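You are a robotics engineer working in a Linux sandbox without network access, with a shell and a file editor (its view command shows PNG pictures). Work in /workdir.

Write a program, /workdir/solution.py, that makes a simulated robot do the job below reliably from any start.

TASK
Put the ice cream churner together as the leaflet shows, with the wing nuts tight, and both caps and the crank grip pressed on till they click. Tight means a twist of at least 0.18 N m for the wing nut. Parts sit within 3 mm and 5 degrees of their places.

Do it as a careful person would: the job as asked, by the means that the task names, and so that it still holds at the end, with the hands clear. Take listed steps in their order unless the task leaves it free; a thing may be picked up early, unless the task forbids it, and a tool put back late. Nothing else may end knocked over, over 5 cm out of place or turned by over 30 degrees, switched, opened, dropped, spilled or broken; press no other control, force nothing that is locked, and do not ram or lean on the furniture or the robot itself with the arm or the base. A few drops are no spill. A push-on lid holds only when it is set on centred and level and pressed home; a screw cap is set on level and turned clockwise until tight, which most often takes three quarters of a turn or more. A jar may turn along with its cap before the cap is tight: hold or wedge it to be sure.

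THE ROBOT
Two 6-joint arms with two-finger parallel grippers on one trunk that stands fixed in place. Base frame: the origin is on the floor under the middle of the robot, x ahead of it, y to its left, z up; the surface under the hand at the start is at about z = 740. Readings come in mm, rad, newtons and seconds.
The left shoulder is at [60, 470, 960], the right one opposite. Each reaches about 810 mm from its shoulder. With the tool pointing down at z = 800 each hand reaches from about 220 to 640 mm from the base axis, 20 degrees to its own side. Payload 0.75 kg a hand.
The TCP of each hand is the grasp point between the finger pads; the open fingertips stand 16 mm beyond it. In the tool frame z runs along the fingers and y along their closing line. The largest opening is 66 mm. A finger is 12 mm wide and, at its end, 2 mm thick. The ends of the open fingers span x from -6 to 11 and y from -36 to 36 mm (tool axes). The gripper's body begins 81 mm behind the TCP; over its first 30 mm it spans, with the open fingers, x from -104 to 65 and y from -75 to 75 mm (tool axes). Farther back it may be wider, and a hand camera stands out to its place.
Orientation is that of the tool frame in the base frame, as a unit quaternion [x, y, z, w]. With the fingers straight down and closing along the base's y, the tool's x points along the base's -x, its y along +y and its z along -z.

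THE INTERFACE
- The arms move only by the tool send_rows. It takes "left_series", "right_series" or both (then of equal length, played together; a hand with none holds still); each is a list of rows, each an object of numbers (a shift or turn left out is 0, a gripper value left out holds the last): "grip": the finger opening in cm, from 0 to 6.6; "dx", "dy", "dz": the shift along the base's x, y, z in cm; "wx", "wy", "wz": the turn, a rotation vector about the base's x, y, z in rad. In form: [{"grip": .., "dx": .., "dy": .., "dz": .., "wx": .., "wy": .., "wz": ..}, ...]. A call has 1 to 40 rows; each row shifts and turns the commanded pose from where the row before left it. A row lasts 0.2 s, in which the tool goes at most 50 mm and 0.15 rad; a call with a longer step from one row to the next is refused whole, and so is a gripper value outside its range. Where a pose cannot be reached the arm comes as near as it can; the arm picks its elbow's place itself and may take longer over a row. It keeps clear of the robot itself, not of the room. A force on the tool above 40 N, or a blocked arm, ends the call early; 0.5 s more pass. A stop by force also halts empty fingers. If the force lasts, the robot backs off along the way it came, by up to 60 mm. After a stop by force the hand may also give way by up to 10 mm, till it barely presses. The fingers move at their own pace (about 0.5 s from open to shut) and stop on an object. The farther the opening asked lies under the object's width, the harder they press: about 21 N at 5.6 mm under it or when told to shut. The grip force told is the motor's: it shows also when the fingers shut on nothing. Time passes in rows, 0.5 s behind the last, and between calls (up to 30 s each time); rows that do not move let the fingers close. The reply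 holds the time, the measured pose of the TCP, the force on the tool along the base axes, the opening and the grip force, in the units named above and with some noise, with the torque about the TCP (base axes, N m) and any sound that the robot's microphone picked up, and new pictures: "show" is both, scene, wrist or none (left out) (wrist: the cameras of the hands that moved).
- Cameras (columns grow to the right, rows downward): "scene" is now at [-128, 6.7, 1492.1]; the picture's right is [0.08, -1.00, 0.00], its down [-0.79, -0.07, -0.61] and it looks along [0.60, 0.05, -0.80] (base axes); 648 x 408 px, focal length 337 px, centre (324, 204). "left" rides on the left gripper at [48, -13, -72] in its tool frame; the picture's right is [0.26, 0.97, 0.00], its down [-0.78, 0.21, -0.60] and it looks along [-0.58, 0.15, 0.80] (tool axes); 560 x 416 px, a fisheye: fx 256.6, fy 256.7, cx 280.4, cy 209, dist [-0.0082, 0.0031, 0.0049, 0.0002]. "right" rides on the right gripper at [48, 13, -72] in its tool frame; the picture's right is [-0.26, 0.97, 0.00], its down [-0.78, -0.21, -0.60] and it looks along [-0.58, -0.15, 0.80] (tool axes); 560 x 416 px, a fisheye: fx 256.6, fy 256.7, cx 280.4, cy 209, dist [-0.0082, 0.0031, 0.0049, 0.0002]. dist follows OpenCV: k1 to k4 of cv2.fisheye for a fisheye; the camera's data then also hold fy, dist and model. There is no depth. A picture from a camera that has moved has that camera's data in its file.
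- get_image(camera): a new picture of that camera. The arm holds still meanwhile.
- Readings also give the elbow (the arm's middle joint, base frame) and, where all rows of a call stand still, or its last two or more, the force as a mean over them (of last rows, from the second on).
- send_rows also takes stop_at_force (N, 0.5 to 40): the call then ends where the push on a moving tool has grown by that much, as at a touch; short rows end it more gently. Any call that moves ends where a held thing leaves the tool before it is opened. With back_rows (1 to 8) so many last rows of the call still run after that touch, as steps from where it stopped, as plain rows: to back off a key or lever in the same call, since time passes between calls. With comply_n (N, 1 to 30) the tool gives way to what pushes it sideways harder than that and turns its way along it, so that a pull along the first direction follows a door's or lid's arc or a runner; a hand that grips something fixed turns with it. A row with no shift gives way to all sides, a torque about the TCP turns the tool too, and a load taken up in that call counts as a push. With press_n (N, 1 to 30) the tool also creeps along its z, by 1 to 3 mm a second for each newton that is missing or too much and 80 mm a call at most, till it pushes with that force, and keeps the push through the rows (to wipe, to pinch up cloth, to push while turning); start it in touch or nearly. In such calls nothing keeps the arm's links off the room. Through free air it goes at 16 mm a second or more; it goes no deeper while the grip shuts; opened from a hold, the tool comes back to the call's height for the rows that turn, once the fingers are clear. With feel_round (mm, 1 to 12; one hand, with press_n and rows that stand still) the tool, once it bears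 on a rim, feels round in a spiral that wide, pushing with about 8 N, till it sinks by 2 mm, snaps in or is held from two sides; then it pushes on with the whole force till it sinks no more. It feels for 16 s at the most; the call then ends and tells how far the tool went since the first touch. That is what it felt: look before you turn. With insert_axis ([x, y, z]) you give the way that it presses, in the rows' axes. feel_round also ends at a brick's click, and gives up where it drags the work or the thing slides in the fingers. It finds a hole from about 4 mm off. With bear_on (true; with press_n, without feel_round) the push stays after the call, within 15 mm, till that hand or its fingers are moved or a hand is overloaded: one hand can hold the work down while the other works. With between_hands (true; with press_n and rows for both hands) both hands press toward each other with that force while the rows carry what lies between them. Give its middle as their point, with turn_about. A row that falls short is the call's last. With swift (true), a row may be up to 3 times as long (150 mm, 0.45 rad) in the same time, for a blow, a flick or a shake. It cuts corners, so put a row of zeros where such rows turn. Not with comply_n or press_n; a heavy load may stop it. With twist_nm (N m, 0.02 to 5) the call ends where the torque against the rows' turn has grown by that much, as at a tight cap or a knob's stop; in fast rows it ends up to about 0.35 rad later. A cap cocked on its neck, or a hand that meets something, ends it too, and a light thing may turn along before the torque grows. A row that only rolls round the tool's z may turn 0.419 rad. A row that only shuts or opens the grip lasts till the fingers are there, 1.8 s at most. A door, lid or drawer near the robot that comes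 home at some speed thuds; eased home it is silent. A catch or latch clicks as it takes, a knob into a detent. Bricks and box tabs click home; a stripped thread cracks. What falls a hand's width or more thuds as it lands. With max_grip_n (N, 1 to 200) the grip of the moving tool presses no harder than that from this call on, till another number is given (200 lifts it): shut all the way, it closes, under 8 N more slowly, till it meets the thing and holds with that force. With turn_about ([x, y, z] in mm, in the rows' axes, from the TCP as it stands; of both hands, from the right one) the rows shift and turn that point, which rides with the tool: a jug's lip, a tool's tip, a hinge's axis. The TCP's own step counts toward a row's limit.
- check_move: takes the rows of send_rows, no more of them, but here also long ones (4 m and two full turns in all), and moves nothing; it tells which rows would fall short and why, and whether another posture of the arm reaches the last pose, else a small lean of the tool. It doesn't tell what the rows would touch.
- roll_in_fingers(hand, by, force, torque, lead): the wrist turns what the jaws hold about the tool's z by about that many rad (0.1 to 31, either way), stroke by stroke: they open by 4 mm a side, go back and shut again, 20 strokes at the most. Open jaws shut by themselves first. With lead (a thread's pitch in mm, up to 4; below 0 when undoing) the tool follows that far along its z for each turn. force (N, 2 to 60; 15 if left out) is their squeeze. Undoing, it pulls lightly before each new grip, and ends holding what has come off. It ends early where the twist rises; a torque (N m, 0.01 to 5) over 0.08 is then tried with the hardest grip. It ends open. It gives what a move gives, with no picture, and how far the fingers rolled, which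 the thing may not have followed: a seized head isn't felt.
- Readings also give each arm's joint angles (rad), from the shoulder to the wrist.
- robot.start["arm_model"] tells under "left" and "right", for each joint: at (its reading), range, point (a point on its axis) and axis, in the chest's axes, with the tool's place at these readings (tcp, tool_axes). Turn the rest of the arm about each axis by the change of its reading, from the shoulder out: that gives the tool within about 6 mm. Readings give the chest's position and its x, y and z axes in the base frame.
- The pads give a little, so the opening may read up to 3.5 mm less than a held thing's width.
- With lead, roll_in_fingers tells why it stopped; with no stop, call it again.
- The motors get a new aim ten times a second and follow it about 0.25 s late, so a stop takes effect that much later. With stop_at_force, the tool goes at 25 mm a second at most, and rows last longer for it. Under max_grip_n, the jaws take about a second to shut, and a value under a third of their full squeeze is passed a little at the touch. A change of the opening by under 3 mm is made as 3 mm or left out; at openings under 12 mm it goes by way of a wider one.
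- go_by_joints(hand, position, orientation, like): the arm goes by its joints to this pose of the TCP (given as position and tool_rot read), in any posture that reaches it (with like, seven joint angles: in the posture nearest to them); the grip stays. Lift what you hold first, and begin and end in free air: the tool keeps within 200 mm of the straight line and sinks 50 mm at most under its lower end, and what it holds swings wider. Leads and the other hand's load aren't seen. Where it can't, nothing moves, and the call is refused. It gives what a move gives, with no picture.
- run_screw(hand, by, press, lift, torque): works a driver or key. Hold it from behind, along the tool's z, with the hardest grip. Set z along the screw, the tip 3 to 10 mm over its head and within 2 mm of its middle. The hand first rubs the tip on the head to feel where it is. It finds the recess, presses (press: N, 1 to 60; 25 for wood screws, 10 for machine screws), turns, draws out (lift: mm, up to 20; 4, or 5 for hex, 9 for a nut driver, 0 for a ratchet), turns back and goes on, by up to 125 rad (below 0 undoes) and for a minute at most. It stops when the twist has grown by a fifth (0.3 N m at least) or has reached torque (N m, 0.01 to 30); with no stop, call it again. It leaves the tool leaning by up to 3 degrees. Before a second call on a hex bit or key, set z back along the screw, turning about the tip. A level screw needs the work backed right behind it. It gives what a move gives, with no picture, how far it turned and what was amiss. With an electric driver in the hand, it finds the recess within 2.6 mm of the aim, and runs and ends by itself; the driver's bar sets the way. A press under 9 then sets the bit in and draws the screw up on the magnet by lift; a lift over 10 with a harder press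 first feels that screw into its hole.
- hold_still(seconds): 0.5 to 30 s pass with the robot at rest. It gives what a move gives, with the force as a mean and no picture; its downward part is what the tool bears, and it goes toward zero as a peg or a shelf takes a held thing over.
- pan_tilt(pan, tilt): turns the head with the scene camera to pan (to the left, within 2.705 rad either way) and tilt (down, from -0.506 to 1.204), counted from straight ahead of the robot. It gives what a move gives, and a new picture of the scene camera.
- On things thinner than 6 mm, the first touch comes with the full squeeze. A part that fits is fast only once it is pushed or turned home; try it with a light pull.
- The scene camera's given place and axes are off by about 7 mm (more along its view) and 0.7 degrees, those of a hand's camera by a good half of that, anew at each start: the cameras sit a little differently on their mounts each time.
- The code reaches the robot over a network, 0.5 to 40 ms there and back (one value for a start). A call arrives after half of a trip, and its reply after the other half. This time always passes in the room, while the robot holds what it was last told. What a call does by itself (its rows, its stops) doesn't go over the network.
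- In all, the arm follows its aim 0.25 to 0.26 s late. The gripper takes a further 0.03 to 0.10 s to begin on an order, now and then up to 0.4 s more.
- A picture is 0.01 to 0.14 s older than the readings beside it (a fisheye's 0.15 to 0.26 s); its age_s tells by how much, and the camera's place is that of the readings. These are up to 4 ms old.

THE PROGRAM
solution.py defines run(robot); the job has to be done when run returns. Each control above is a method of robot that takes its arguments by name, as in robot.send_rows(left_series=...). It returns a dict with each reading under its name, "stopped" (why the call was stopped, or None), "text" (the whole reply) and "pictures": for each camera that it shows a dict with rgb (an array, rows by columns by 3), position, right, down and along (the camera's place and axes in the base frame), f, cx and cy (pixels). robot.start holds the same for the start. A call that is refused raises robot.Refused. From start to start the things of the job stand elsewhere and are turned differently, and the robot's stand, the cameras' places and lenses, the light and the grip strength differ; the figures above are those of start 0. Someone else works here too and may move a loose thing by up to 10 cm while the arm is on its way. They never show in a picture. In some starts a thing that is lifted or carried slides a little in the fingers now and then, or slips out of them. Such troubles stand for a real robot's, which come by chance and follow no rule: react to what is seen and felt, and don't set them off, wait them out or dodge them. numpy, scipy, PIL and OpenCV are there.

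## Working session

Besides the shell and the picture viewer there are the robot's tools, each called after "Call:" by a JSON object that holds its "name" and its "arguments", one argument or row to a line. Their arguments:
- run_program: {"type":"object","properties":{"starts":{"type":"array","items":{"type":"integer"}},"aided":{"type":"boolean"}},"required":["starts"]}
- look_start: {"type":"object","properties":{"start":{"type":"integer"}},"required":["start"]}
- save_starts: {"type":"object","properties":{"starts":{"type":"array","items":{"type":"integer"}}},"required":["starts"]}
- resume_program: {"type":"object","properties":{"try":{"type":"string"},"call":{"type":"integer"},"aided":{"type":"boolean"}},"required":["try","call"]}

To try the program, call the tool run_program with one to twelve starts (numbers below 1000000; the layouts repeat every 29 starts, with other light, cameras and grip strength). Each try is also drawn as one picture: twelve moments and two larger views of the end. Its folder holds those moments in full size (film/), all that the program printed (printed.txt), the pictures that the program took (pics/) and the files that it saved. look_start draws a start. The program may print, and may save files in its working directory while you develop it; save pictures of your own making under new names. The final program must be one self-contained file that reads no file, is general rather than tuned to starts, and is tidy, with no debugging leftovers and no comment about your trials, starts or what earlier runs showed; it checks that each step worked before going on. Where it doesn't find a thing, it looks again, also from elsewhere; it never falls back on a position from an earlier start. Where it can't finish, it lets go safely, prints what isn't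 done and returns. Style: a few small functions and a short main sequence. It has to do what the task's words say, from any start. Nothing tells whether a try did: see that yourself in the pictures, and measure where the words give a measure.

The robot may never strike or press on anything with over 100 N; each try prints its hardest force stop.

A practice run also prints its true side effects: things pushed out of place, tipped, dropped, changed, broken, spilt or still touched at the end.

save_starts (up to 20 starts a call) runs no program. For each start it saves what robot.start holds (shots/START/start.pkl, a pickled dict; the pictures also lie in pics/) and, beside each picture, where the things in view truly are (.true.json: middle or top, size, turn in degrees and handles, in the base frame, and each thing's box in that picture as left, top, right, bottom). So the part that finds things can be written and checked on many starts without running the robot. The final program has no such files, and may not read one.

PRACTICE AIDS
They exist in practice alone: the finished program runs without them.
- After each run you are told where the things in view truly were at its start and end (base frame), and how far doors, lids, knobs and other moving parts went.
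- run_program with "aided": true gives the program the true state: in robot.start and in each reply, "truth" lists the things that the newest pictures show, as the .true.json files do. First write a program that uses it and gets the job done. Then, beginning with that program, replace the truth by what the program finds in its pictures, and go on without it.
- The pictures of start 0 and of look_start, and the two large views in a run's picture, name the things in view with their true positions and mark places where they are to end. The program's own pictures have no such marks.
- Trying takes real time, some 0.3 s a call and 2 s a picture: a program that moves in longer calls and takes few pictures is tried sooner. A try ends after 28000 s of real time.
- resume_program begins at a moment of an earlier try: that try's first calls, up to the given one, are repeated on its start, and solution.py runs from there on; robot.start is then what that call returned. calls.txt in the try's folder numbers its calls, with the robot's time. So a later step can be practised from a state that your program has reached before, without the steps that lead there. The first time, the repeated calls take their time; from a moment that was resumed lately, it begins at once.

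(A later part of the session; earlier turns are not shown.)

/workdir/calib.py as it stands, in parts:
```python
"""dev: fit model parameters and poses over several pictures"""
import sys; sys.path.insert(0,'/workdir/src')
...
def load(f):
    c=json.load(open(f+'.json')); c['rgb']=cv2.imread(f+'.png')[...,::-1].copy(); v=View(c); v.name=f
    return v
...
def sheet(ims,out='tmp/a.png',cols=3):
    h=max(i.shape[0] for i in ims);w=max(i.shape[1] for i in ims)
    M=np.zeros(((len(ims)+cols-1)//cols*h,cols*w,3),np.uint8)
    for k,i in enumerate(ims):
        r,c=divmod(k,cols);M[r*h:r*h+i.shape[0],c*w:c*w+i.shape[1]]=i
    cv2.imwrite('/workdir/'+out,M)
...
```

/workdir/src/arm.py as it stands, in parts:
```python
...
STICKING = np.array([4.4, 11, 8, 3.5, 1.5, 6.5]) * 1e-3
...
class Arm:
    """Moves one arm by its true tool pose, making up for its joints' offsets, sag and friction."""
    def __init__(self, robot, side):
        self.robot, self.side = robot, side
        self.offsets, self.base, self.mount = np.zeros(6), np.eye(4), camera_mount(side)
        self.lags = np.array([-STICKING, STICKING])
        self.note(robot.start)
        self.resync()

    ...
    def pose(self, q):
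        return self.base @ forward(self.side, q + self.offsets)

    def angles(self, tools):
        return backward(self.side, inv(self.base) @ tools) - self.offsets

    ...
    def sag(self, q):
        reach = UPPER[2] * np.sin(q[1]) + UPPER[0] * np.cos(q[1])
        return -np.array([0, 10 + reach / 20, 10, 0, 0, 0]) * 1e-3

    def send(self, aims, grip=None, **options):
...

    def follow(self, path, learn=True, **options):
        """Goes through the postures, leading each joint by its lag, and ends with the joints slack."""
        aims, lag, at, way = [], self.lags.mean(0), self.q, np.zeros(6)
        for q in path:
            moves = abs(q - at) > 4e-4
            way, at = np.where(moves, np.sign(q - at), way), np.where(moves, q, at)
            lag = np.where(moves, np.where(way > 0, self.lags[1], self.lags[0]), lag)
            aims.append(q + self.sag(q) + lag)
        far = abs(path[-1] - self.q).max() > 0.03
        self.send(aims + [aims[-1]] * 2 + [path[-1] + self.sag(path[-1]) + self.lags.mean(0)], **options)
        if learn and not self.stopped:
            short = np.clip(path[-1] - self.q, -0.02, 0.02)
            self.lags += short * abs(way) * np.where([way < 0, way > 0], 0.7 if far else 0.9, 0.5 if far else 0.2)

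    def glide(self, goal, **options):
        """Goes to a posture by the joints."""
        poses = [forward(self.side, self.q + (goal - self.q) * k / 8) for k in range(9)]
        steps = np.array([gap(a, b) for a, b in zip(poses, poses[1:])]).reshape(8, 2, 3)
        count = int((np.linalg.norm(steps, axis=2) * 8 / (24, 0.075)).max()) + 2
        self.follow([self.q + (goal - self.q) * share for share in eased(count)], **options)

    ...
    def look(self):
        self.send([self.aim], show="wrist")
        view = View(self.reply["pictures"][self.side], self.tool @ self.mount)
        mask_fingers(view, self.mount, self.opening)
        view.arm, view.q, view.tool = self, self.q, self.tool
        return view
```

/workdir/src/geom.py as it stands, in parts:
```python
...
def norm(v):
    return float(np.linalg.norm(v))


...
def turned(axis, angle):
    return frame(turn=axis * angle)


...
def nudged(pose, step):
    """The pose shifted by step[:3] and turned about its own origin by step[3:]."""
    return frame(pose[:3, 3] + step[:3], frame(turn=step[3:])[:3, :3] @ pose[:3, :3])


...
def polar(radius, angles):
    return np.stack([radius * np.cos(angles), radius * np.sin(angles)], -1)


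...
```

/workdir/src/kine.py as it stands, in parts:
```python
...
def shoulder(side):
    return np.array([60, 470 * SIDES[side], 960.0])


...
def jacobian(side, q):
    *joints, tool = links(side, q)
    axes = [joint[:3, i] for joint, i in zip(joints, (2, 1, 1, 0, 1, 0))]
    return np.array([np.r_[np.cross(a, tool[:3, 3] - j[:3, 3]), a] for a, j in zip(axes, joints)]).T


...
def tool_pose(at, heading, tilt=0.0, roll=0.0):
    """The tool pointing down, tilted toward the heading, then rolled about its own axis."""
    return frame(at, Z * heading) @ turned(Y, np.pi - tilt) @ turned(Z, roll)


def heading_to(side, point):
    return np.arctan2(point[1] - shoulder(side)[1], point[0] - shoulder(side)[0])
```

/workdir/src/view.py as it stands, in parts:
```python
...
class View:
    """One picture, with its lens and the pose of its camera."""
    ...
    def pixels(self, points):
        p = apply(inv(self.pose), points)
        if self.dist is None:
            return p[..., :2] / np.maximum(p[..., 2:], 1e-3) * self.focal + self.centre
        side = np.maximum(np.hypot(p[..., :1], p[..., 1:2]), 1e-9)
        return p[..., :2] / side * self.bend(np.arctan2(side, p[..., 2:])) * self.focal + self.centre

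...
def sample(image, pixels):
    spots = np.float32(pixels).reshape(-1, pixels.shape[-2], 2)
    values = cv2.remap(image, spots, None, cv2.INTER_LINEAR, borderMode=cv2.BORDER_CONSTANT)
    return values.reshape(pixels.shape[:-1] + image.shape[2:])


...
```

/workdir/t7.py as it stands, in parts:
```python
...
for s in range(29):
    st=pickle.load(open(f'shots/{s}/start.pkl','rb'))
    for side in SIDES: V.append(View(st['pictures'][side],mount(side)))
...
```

View /workdir/tmp/a.png

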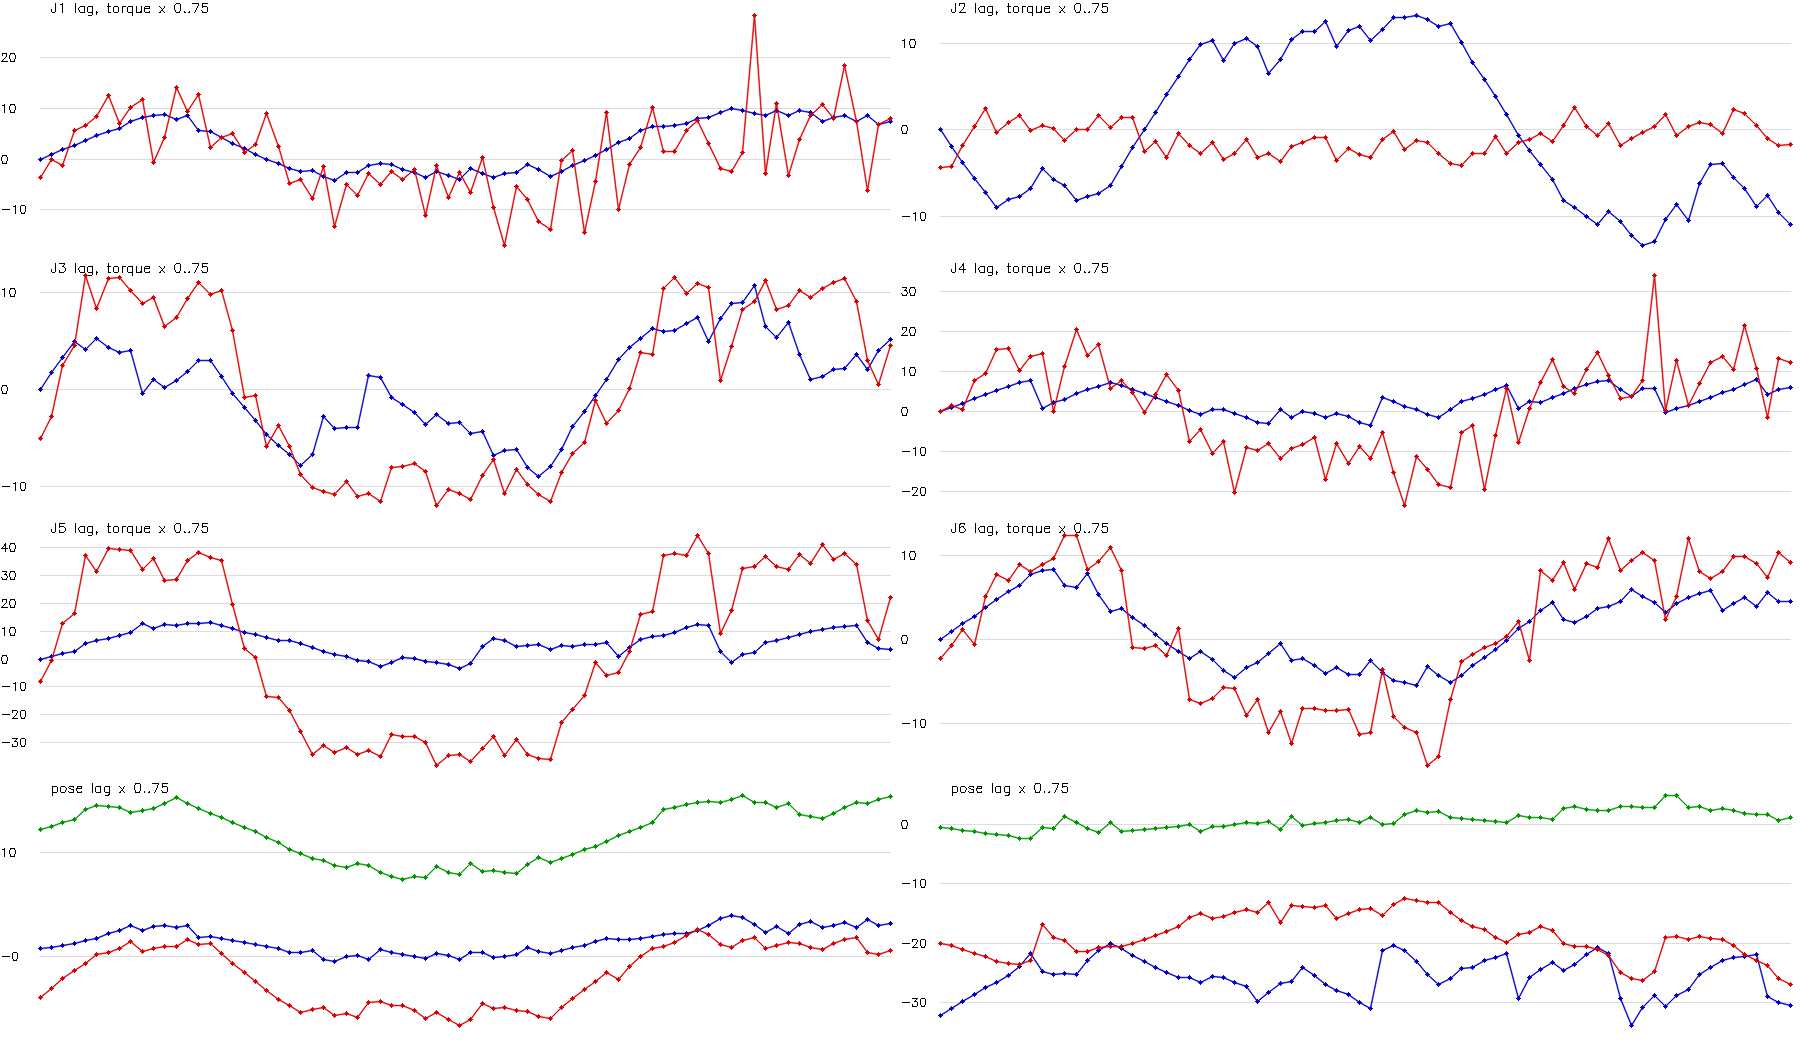

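```bash
cd /workdir; python3 - <<'E'
s=open('src/arm.py').read()
a=s.index('    def follow('); b=s.index('    def glide(')
s=s[:a]+'''    def follow(self, path, **options):
        """Goes through the postures, leading each joint by its friction, and ends with the joints slack."""
        aims, at, way = [], self.q, np.zeros(6)
        for q in path:
            moves = abs(q - at) > 3e-3
            way, at = np.where(moves, np.sign(q - at), way), np.where(moves, q, at)
            aims.append(q + self.sag(q) + way * STICKING)
        self.send(aims + [aims[-1], path[-1] + self.sag(path[-1])], **options)

    def alight(self, tool, within=0.5, tries=4):
        """Comes down exactly on a tool pose: every joint arrives moving, so that its friction is known."""
        goal = self.angles(tool)
        moves = jacobian(self.side, goal + self.offsets)[:3]
        rise = np.array([5, 0, -8, 0, 0, 6]) * 1e-3
        rise[[1, 3, 4]] = np.linalg.solve(moves[:, [1, 3, 4]], 8 * Z - moves @ rise)
        lead = np.sign(rise) * STICKING
        for _ in range(tries):
            end = goal + self.sag(goal) - lead
            self.send([end + (rise + 2 * lead) * share for share in (1, 1, 0.8, 0.6, 0.4, 0.2, 0)])
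            miss = gap(self.tool, tool)
            self.log.append((goal, self.q, self.trim.copy(), lead, miss))
            if self.stopped:
                return
            self.trim += np.clip(goal - self.q, -0.015, 0.015) * 0.8
            if norm(miss[:3] * (1, 1, 0.4)) < within:
                return

'''+s[b:]
s=s.replace("self.lags = np.array([-STICKING, STICKING])","self.trim, self.log = np.zeros(6), []")
s=s.replace("return -np.array([0, 10 + reach / 20, 10, 0, 0, 0]) * 1e-3","return self.trim - np.array([0, 10 + reach / 20, 10, 0, 3, 0]) * 1e-3")
open('src/arm.py','w').write(s)
E
cat > solution.py <<'E'
import sys; sys.path.insert(0,'/workdir/src')
from arm import *
import pickle
np.set_printoptions(precision=1,suppress=True,linewidth=170)
def run(robot):
    rng=np.random.default_rng(0); log={}
    for side in SIDES:
        a=Arm(robot,side); s=SIDES[side]
        for P,t in (((330,90*s,990),.1),((350,350*s,960),0),((560,150*s,980),.6),((250,500*s,950),.0),((320,0,990),.3),((650,500*s,960),.4)):
            T=tool_pose(P,heading_to(side,P),t,rng.uniform(-2.5,2.5))
            a.glide(a.angles(T)); out=[gap(a.tool,T)[:3]]
            for k in range(4):
                G=nudged(T,np.r_[rng.normal(size=3)*2,0,0,0]); a.alight(G,tries=1); out.append(gap(a.tool,G)[:3])
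            print(*out,a.trim*1e3)
        a.glide(a.angles(tool_pose((300,600*s,1080),.5*s))); log[side]=a.log
    pickle.dump(log,open('log.pkl','wb'))
E
```

```text
(no output)
```

Call:
{"name": "run_program", "arguments": {
  "starts": [0]
}}

```text
start 0: the program ran to its end; ended at 206 s after 68 calls; force stops 0; side effects: none; picture: runs/013_start0/film.png
truly, at the start (base frame, mm): churn tub middle [432.0, 101.0, 823.0], turned -90.0 degrees; cold pack middle [655.0, 193.0, 789.0], turned 162.0 degrees; cold pack middle [770.0, 472.0, 789.0], turned -169.0 degrees; cold pack middle [491.0, 572.0, 789.0], turned -153.0 degrees; cold pack middle [588.0, 169.0, 789.0], turned 170.0 degrees; churn can middle [502.0, 346.0, 797.0], turned -82.0 degrees; churn dasher middle [350.0, 462.0, 826.0], turned 91.0 degrees; churn lid middle [366.0, 297.0, 753.0], turned 64.0 degrees; churn bridge middle [554.0, -147.0, 759.0], turned 25.0 degrees; small gear middle [396.0, -352.0, 750.0], turned -146.0 degrees; large gear middle [589.0, 26.0, 754.0], turned -114.0 degrees; wing nut middle [320.0, -70.0, 746.0], turned 26.0 degrees; wing nut middle [382.0, -83.0, 746.0], turned 90.0 degrees; white shaft cap middle [269.0, -311.0, 748.0], turned 175.0 degrees; black axle cap middle [537.0, -74.0, 748.0], turned -143.0 degrees; wooden crank grip middle [429.0, -286.0, 749.0], turned 154.0 degrees
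truly, at the end (base frame, mm): churn tub middle [432.0, 101.0, 823.0], turned -90.0 degrees; cold pack middle [655.0, 193.0, 789.0], turned 162.0 degrees; cold pack middle [770.0, 472.0, 789.0], turned -169.0 degrees; cold pack middle [491.0, 572.0, 789.0], turned -153.0 degrees; cold pack middle [588.0, 169.0, 789.0], turned 170.0 degrees; churn can middle [502.0, 346.0, 797.0], turned -82.0 degrees; churn dasher middle [350.0, 462.0, 826.0], turned 91.0 degrees; churn lid middle [366.0, 297.0, 753.0], turned 64.0 degrees; churn bridge middle [554.0, -147.0, 759.0], turned 25.0 degrees; small gear middle [396.0, -352.0, 750.0], turned -146.0 degrees; large gear middle [589.0, 26.0, 754.0], turned -114.0 degrees; wing nut middle [320.0, -70.0, 746.0], turned 26.0 degrees; wing nut middle [382.0, -83.0, 746.0], turned 90.0 degrees; white shaft cap middle [269.0, -311.0, 748.0], turned 175.0 degrees; black axle cap middle [537.0, -74.0, 748.0], turned -143.0 degrees; wooden crank grip middle [429.0, -286.0, 749.0], turned 154.0 degrees
[-0.5  0.4 -0.4] [-1.   0.1 -0.2] [-1.3 -1.2 -0.6] [0.6 0.3 1.3] [-0.5  0.4  0.6] [-1.  -0.8 -2.1 -5.6  6.1  4.2]
[ 1.2  2.9 -2.1] [1.2 0.  0.7] [-0.5  0.2  0.3] [-0.4 -0.4 -0.6] [ 0.4 -0.4 -0.8] [-4.1  1.6 -3.4 -1.3  4.6 -1.7]
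[0.3 0.4 0.3] [ 0.6 -0.8 -0.1] [0.5 1.  0.2] [-1.3  1.4  1.3] [-0.5 -0.1 -1.7] [-3.4 -1.5 -0.4  0.2  4.1  4.9]
[-0.8 -0.8 -3.3] [-0.2  0.  -0.2] [ 0.5 -0.8 -0.6] [-0.2 -0.   1.1] [-0.5 -0.2  0.3] [-5.6 -8.8  2.9 -1.4  1.7 -1.6]
[-8.9 -7.1 -4.7] [-6.7 -6.2 -5.8] [-6.1 -2.6 -6.8] [-5.  -3.9 -0. ] [ 0.1 -2.5  4.3] [-36.5   6.7  -5.8 -10.1  -4.2   6. ]
[-2.2 22.9  1.2] [-2.6 22.5  1.5] [ 0.2 12.7 -0.2] [-1.1  6.4  0.2] [-0.6 -0.3  0.1] [-4.9  0.1  0.6 -1.4 -1.1 -0.5]
[-0.9  0.1  0.8] [ 1.5 -0.2 -0.1] [-1.6 -0.7  0. ] [ 2.  -0.4  1.7] [-0.1  0.5 -1.6] [-1.6  4.3 -7.2 -4.   7.7  3.9]
[-0.6  0.6 -2.2] [-0.8 -0.3  0.6] [-0.2 -0.1 -1.7] [-0.1 -0.3  0.7] [ 0.2  0.9 -1. ] [-0.5  2.3 -1.  -3.5  1.1  3. ]
[-0.7  0.1  1.4] [ 0.9 -0.4  3.1] [-0.6 -0.1 -1.1] [ 0.  -0.  -0.1] [0.9 0.1 2.1] [-2.7 -0.6 -5.4 -0.4  2.9  4. ]
[-2.8  0.8 -3.5] [-1.7  0.8 -0.3] [-0.7 -0.2 -1.2] [-0.9 -0.1  0.6] [ 0.5  0.7 -0.1] [ 0.3 -8.4  3.1  0.   2.2  2.1]
[-0.1  1.6 -3.4] [ 2.2  0.7 -3.1] [1.1 1.4 1.5] [ 0.3 -0.8 -1.2] [-0.9 -0.   0.5] [-3.   2.3 -8.6  2.3  7.2  2.9]
[-1.8  0.7 -4. ] [-0.  -0.  -2.5] [0.2 0.1 1.3] [-0.4  1.5  0.4] [-1.1 -0.5 -0.4] [-1.  -1.4  0.7  0.   2.  -2.7]
```

```bash
cd /workdir; cat > solution.py <<'E'
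import sys; sys.path.insert(0,'/workdir/src')
from arm import *
np.set_printoptions(precision=2,suppress=True,linewidth=170)
def run(robot):
    rng=np.random.default_rng(0)
    b=Arm(robot,'right'); b.glide(b.angles(tool_pose((300,-600,1080),-.5)))
    side='left'; a=Arm(robot,side); s=1
    D=[1,1,.8,.6,.4,.2,0]; A=np.array([14,-30,-22,20,22,20.])
    pats=dict(D=(A,D),J4=(A*[1,1,1,-1,1,1],D),big=(A*1.6,D),slow=(A,[1,1]+list(np.linspace(1,0,11)[1:])),J5=(A*[1,1,1,1,-1,1],D),ease=(A*1.3,[1,1,.7,.45,.27,.15,.07,0]),
      J45=(A*[1,1,1,-2,2,1],D),fast=(A*1.6,[1,1,.66,.33,0]),bigslow=(A*1.6*[1,1,1,-1.4,1.4,1],[1,1]+list(np.linspace(1,0,9)[1:])))
    R={k:[] for k in pats}
    for P,t in (((330,90,960),.1),((350,350,950),0),((560,150,980),.6)):
        h=heading_to(side,P); T=tool_pose(P,h,t,.5)
        a.glide(a.angles(T)); c=a.aim.copy(); J=turned(Z,-h)[:3,:3]@jacobian(side,c)[:3]
        for name,(amp,pat) in pats.items():
            E=[]
            for k in range(9):
                d=c+rng.normal(size=6)*3e-3
                a.send([d+amp*1e-3*p for p in pat]); E.append(a.q-d)
            E=np.array(E[1:]); R[name]+=[(E@J.T).std(0)]
    for k,v in R.items(): print(k,*v,np.mean(v,0))
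E
```

```text
(no output)
```

Call:
{"name": "run_program", "arguments": {
  "starts": [0]
}}

```text
start 0: the program ran to its end; ended at 535 s after 249 calls; force stops 0; side effects: none; picture: runs/014_start0/film.png
truly, at the start (base frame, mm): churn tub middle [432.0, 101.0, 823.0], turned -90.0 degrees; cold pack middle [655.0, 193.0, 789.0], turned 162.0 degrees; cold pack middle [770.0, 472.0, 789.0], turned -169.0 degrees; cold pack middle [491.0, 572.0, 789.0], turned -153.0 degrees; cold pack middle [588.0, 169.0, 789.0], turned 170.0 degrees; churn can middle [502.0, 346.0, 797.0], turned -82.0 degrees; churn dasher middle [350.0, 462.0, 826.0], turned 91.0 degrees; churn lid middle [366.0, 297.0, 753.0], turned 64.0 degrees; churn bridge middle [554.0, -147.0, 759.0], turned 25.0 degrees; small gear middle [396.0, -352.0, 750.0], turned -146.0 degrees; large gear middle [589.0, 26.0, 754.0], turned -114.0 degrees; wing nut middle [320.0, -70.0, 746.0], turned 26.0 degrees; wing nut middle [382.0, -83.0, 746.0], turned 90.0 degrees; white shaft cap middle [269.0, -311.0, 748.0], turned 175.0 degrees; black axle cap middle [537.0, -74.0, 748.0], turned -143.0 degrees; wooden crank grip middle [429.0, -286.0, 749.0], turned 154.0 degrees
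truly, at the end (base frame, mm): churn tub middle [432.0, 101.0, 823.0], turned -90.0 degrees; cold pack middle [655.0, 193.0, 789.0], turned 162.0 degrees; cold pack middle [770.0, 472.0, 789.0], turned -169.0 degrees; cold pack middle [491.0, 572.0, 789.0], turned -153.0 degrees; cold pack middle [588.0, 169.0, 789.0], turned 170.0 degrees; churn can middle [502.0, 346.0, 797.0], turned -82.0 degrees; churn dasher middle [350.0, 462.0, 826.0], turned 91.0 degrees; churn lid middle [366.0, 297.0, 753.0], turned 64.0 degrees; churn bridge middle [554.0, -147.0, 759.0], turned 25.0 degrees; small gear middle [396.0, -352.0, 750.0], turned -146.0 degrees; large gear middle [589.0, 26.0, 754.0], turned -114.0 degrees; wing nut middle [320.0, -70.0, 746.0], turned 26.0 degrees; wing nut middle [382.0, -83.0, 746.0], turned 90.0 degrees; white shaft cap middle [269.0, -311.0, 748.0], turned 175.0 degrees; black axle cap middle [537.0, -74.0, 748.0], turned -143.0 degrees; wooden crank grip middle [429.0, -286.0, 749.0], turned 154.0 degrees
D [0.69 0.7  0.77] [0.7  0.42 0.68] [0.43 0.46 1.13] [0.61 0.52 0.86]
J4 [0.56 0.23 0.51] [0.81 0.42 0.49] [0.56 0.58 0.93] [0.65 0.41 0.64]
big [0.45 0.75 0.52] [1.06 0.57 1.01] [0.5  0.66 0.74] [0.67 0.66 0.76]
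slow [0.43 0.37 0.6 ] [0.61 0.44 0.78] [0.8  0.17 1.47] [0.61 0.33 0.95]
J5 [0.3  0.25 0.93] [0.33 0.47 0.35] [1.15 0.6  1.67] [0.59 0.44 0.98]
ease [0.81 0.51 0.53] [0.66 0.44 0.6 ] [0.21 0.58 0.62] [0.56 0.51 0.59]
J45 [0.21 0.76 0.9 ] [0.6  0.58 0.74] [0.59 0.71 0.81] [0.47 0.69 0.82]
fast [1.13 1.38 0.54] [0.76 0.76 0.86] [0.95 0.83 0.74] [0.95 0.99 0.71]
bigslow [0.49 0.63 0.76] [0.42 0.45 0.43] [0.57 0.65 0.98] [0.49 0.58 0.72]
```

```bash
cd /workdir
python3 - <<'E'
from calib import *
I=[]
for s in range(0,29):
    v=View(pickle.load(open(f'shots/{s}/start.pkl','rb'))['pictures']['scene'])
    g=np.stack(np.meshgrid(np.arange(900,-900,-5.5),np.arange(1150,50,-5.5)),-1)[...,::-1]
    im=sample(v.rgb[...,::-1].copy(),v.pixels(np.dstack([g,np.full(g.shape[:2],740)])))
    for x in(200,700,900): cv2.line(im,(0,int((1150-x)/5.5)),(400,int((1150-x)/5.5)),(0,255,255),1)
    for y in(-600,0,600): cv2.line(im,(int((900-y)/5.5),0),(int((900-y)/5.5),400),(0,255,255),1)
    cv2.putText(im,str(s),(3,14),0,.5,(0,0,255),2); I.append(im)
sheet(I,cols=6)
E
```

```text
(no output)
```

View /workdir/tmp/a.png

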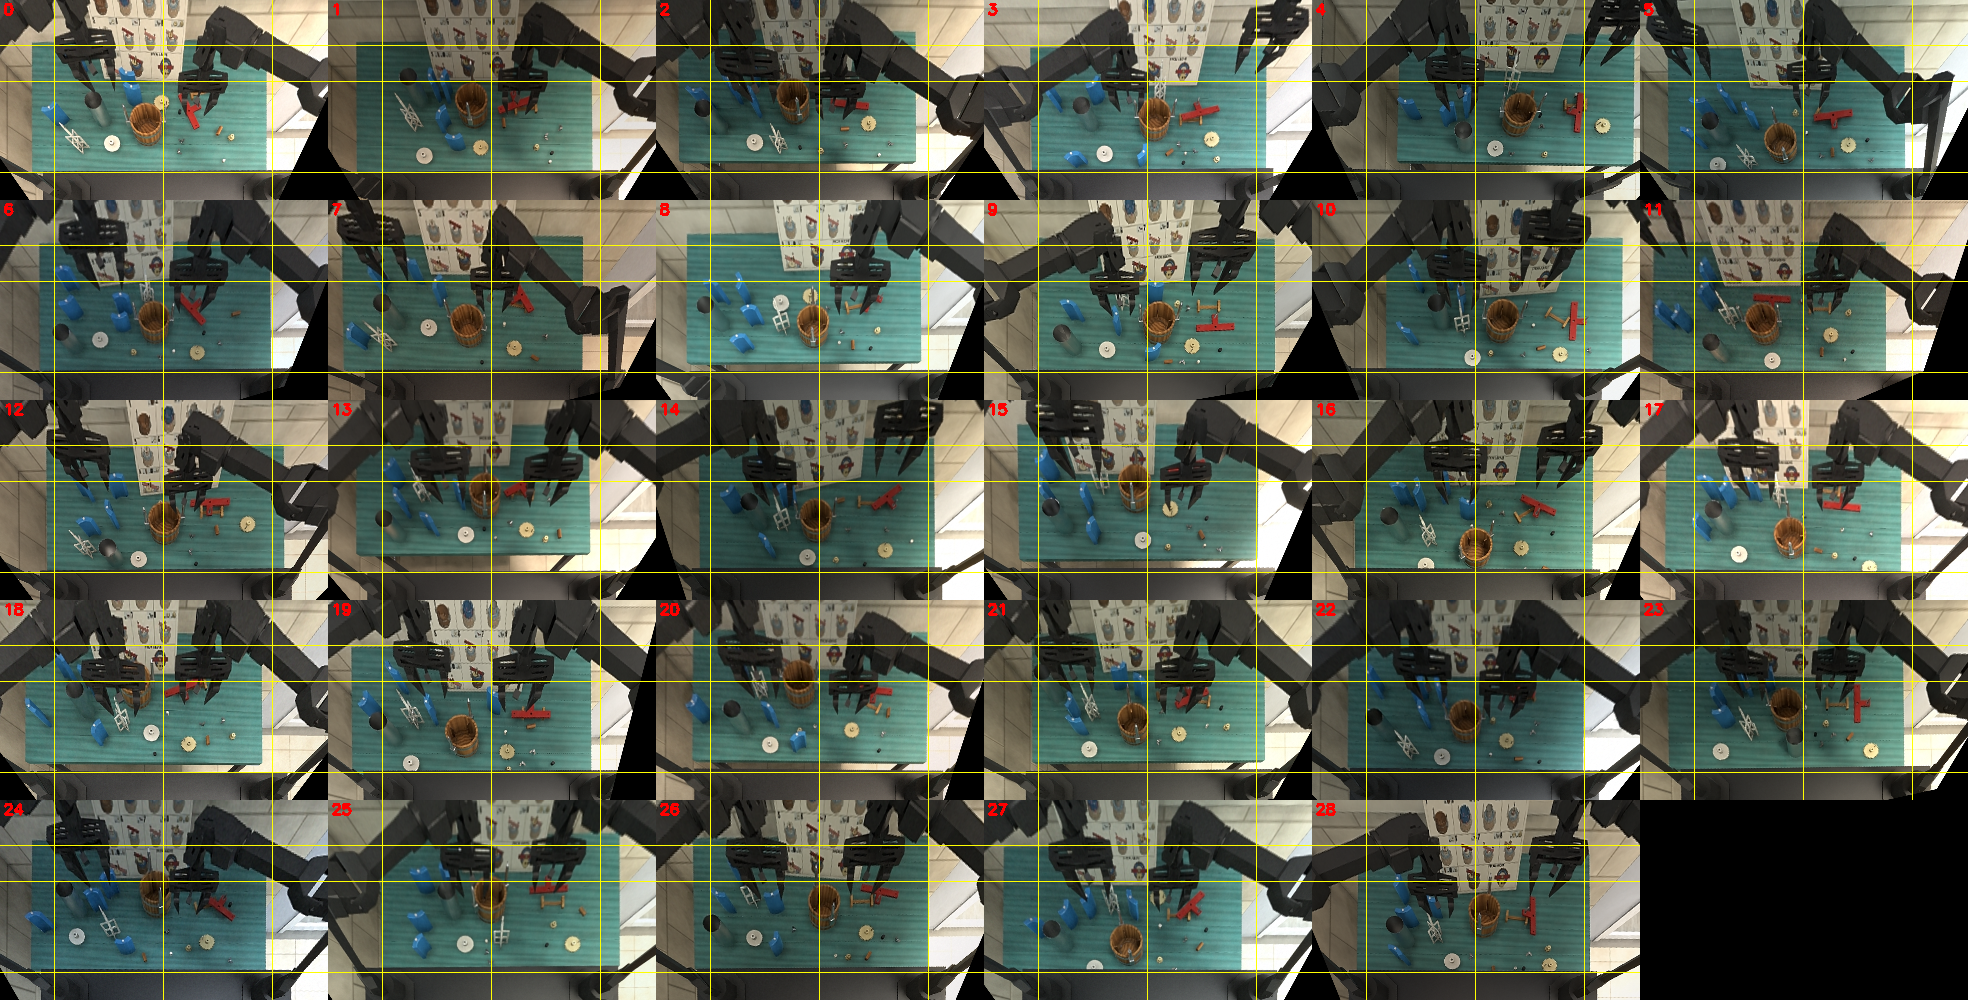

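```bash
cd /workdir; python3 - <<'E'
s=open('src/arm.py').read()
s=s.replace("for share in (1, 1, 0.8, 0.6, 0.4, 0.2, 0)]","for share in (1.3, 1.3, 0.9, 0.6, 0.35, 0.2, 0.1, 0)]")
s=s.replace("0.015) * 0.8","0.015) * 0.5").replace("within=0.5","within=0.8")
s=s.replace("            self.log.append((goal, self.q, self.trim.copy(), lead, miss))\n","").replace("self.trim, self.log = np.zeros(6), []","self.trim = np.zeros(6)")
s+='''
    def over(self, heading, radius, height, tilt=0.0, roll=0.0, aside=0.0):
        """The posture that holds the tool so far out from the shoulder; headings count away from the middle."""
        s = SIDES[self.side]
        at = (*(shoulder(self.side)[:2] + polar(radius, heading * s)), height)
        return self.angles(tool_pose(at, (heading + aside) * s, tilt, roll * s))

    def park(self):
        self.glide(self.over(0.3, 260, 1080))
'''
open('src/arm.py','w').write(s)
E
cat > solution.py <<'E'
import sys; sys.path.insert(0,'/workdir/src')
from arm import *
import pickle
np.set_printoptions(precision=2,suppress=True,linewidth=170)
SURVEY = [(0.15, 290, 1000, 0, -0.3, 0), (0.05, 420, 1030, 0.35, 0.5, 0), (-0.45, 440, 1010, 0.35, 1.2, -0.9), (-0.5, 340, 980, 0, 2.5, 0),
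          (-0.75, 520, 1040, 0.5, 0, 0), (-0.85, 450, 990, 0.35, -1.3, 1.2), (-1.1, 500, 980, 0.15, -0.4, 0), (-0.7, 360, 1020, 0.25, -2.4, -1.4)]
def run(robot):
    arms=[Arm(robot,s) for s in SIDES]; log=[]
    for a in arms: a.park()
    log.append(('scene',None,0,robot.pan_tilt(pan=0,tilt=.9)['pictures']['scene']))
    for a in arms:
        for p in SURVEY:
            a.glide(a.over(*p)); v=a.look(); log.append((a.side,a.q,a.opening,a.reply['pictures'][a.side]))
            if a.stopped: print(a.stopped)
        a.park()
    pickle.dump(log,open('log.pkl','wb'))
if __name__=='__main__':
    a=Arm.__new__(Arm); a.side='left'; a.offsets=np.zeros(6); a.base=np.eye(4)
    for p in SURVEY: print(a.over(*p),a.pose(a.over(*p))[:3,3])
E
python3 solution.py
```

```text
[ 0.15 -0.2   2.   -0.    1.35 -0.3 ] [ 346.74  513.34 1000.  ]
[ 0.05 -0.02  1.73 -0.    1.08  0.5 ] [ 479.48  490.99 1030.  ]
[-0.32  0.16  1.58 -0.32  1.24  2.31] [ 456.2   278.62 1010.  ]
[-0.5  -0.03  1.87 -0.    1.29  2.5 ] [358.38 307.   980.  ]
[-0.75  0.23  1.42 -0.    0.99  0.  ] [ 440.48  115.55 1040.  ]
[-1.    0.26  1.5   0.35  1.32 -2.73] [356.99 131.92 990.  ]
[-1.1   0.4   1.29 -0.    1.3  -0.4 ] [286.8  24.4 980. ]
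[-0.56 -0.    1.73 -0.25  1.41 -0.82] [ 335.34  238.08 1020.  ]
```

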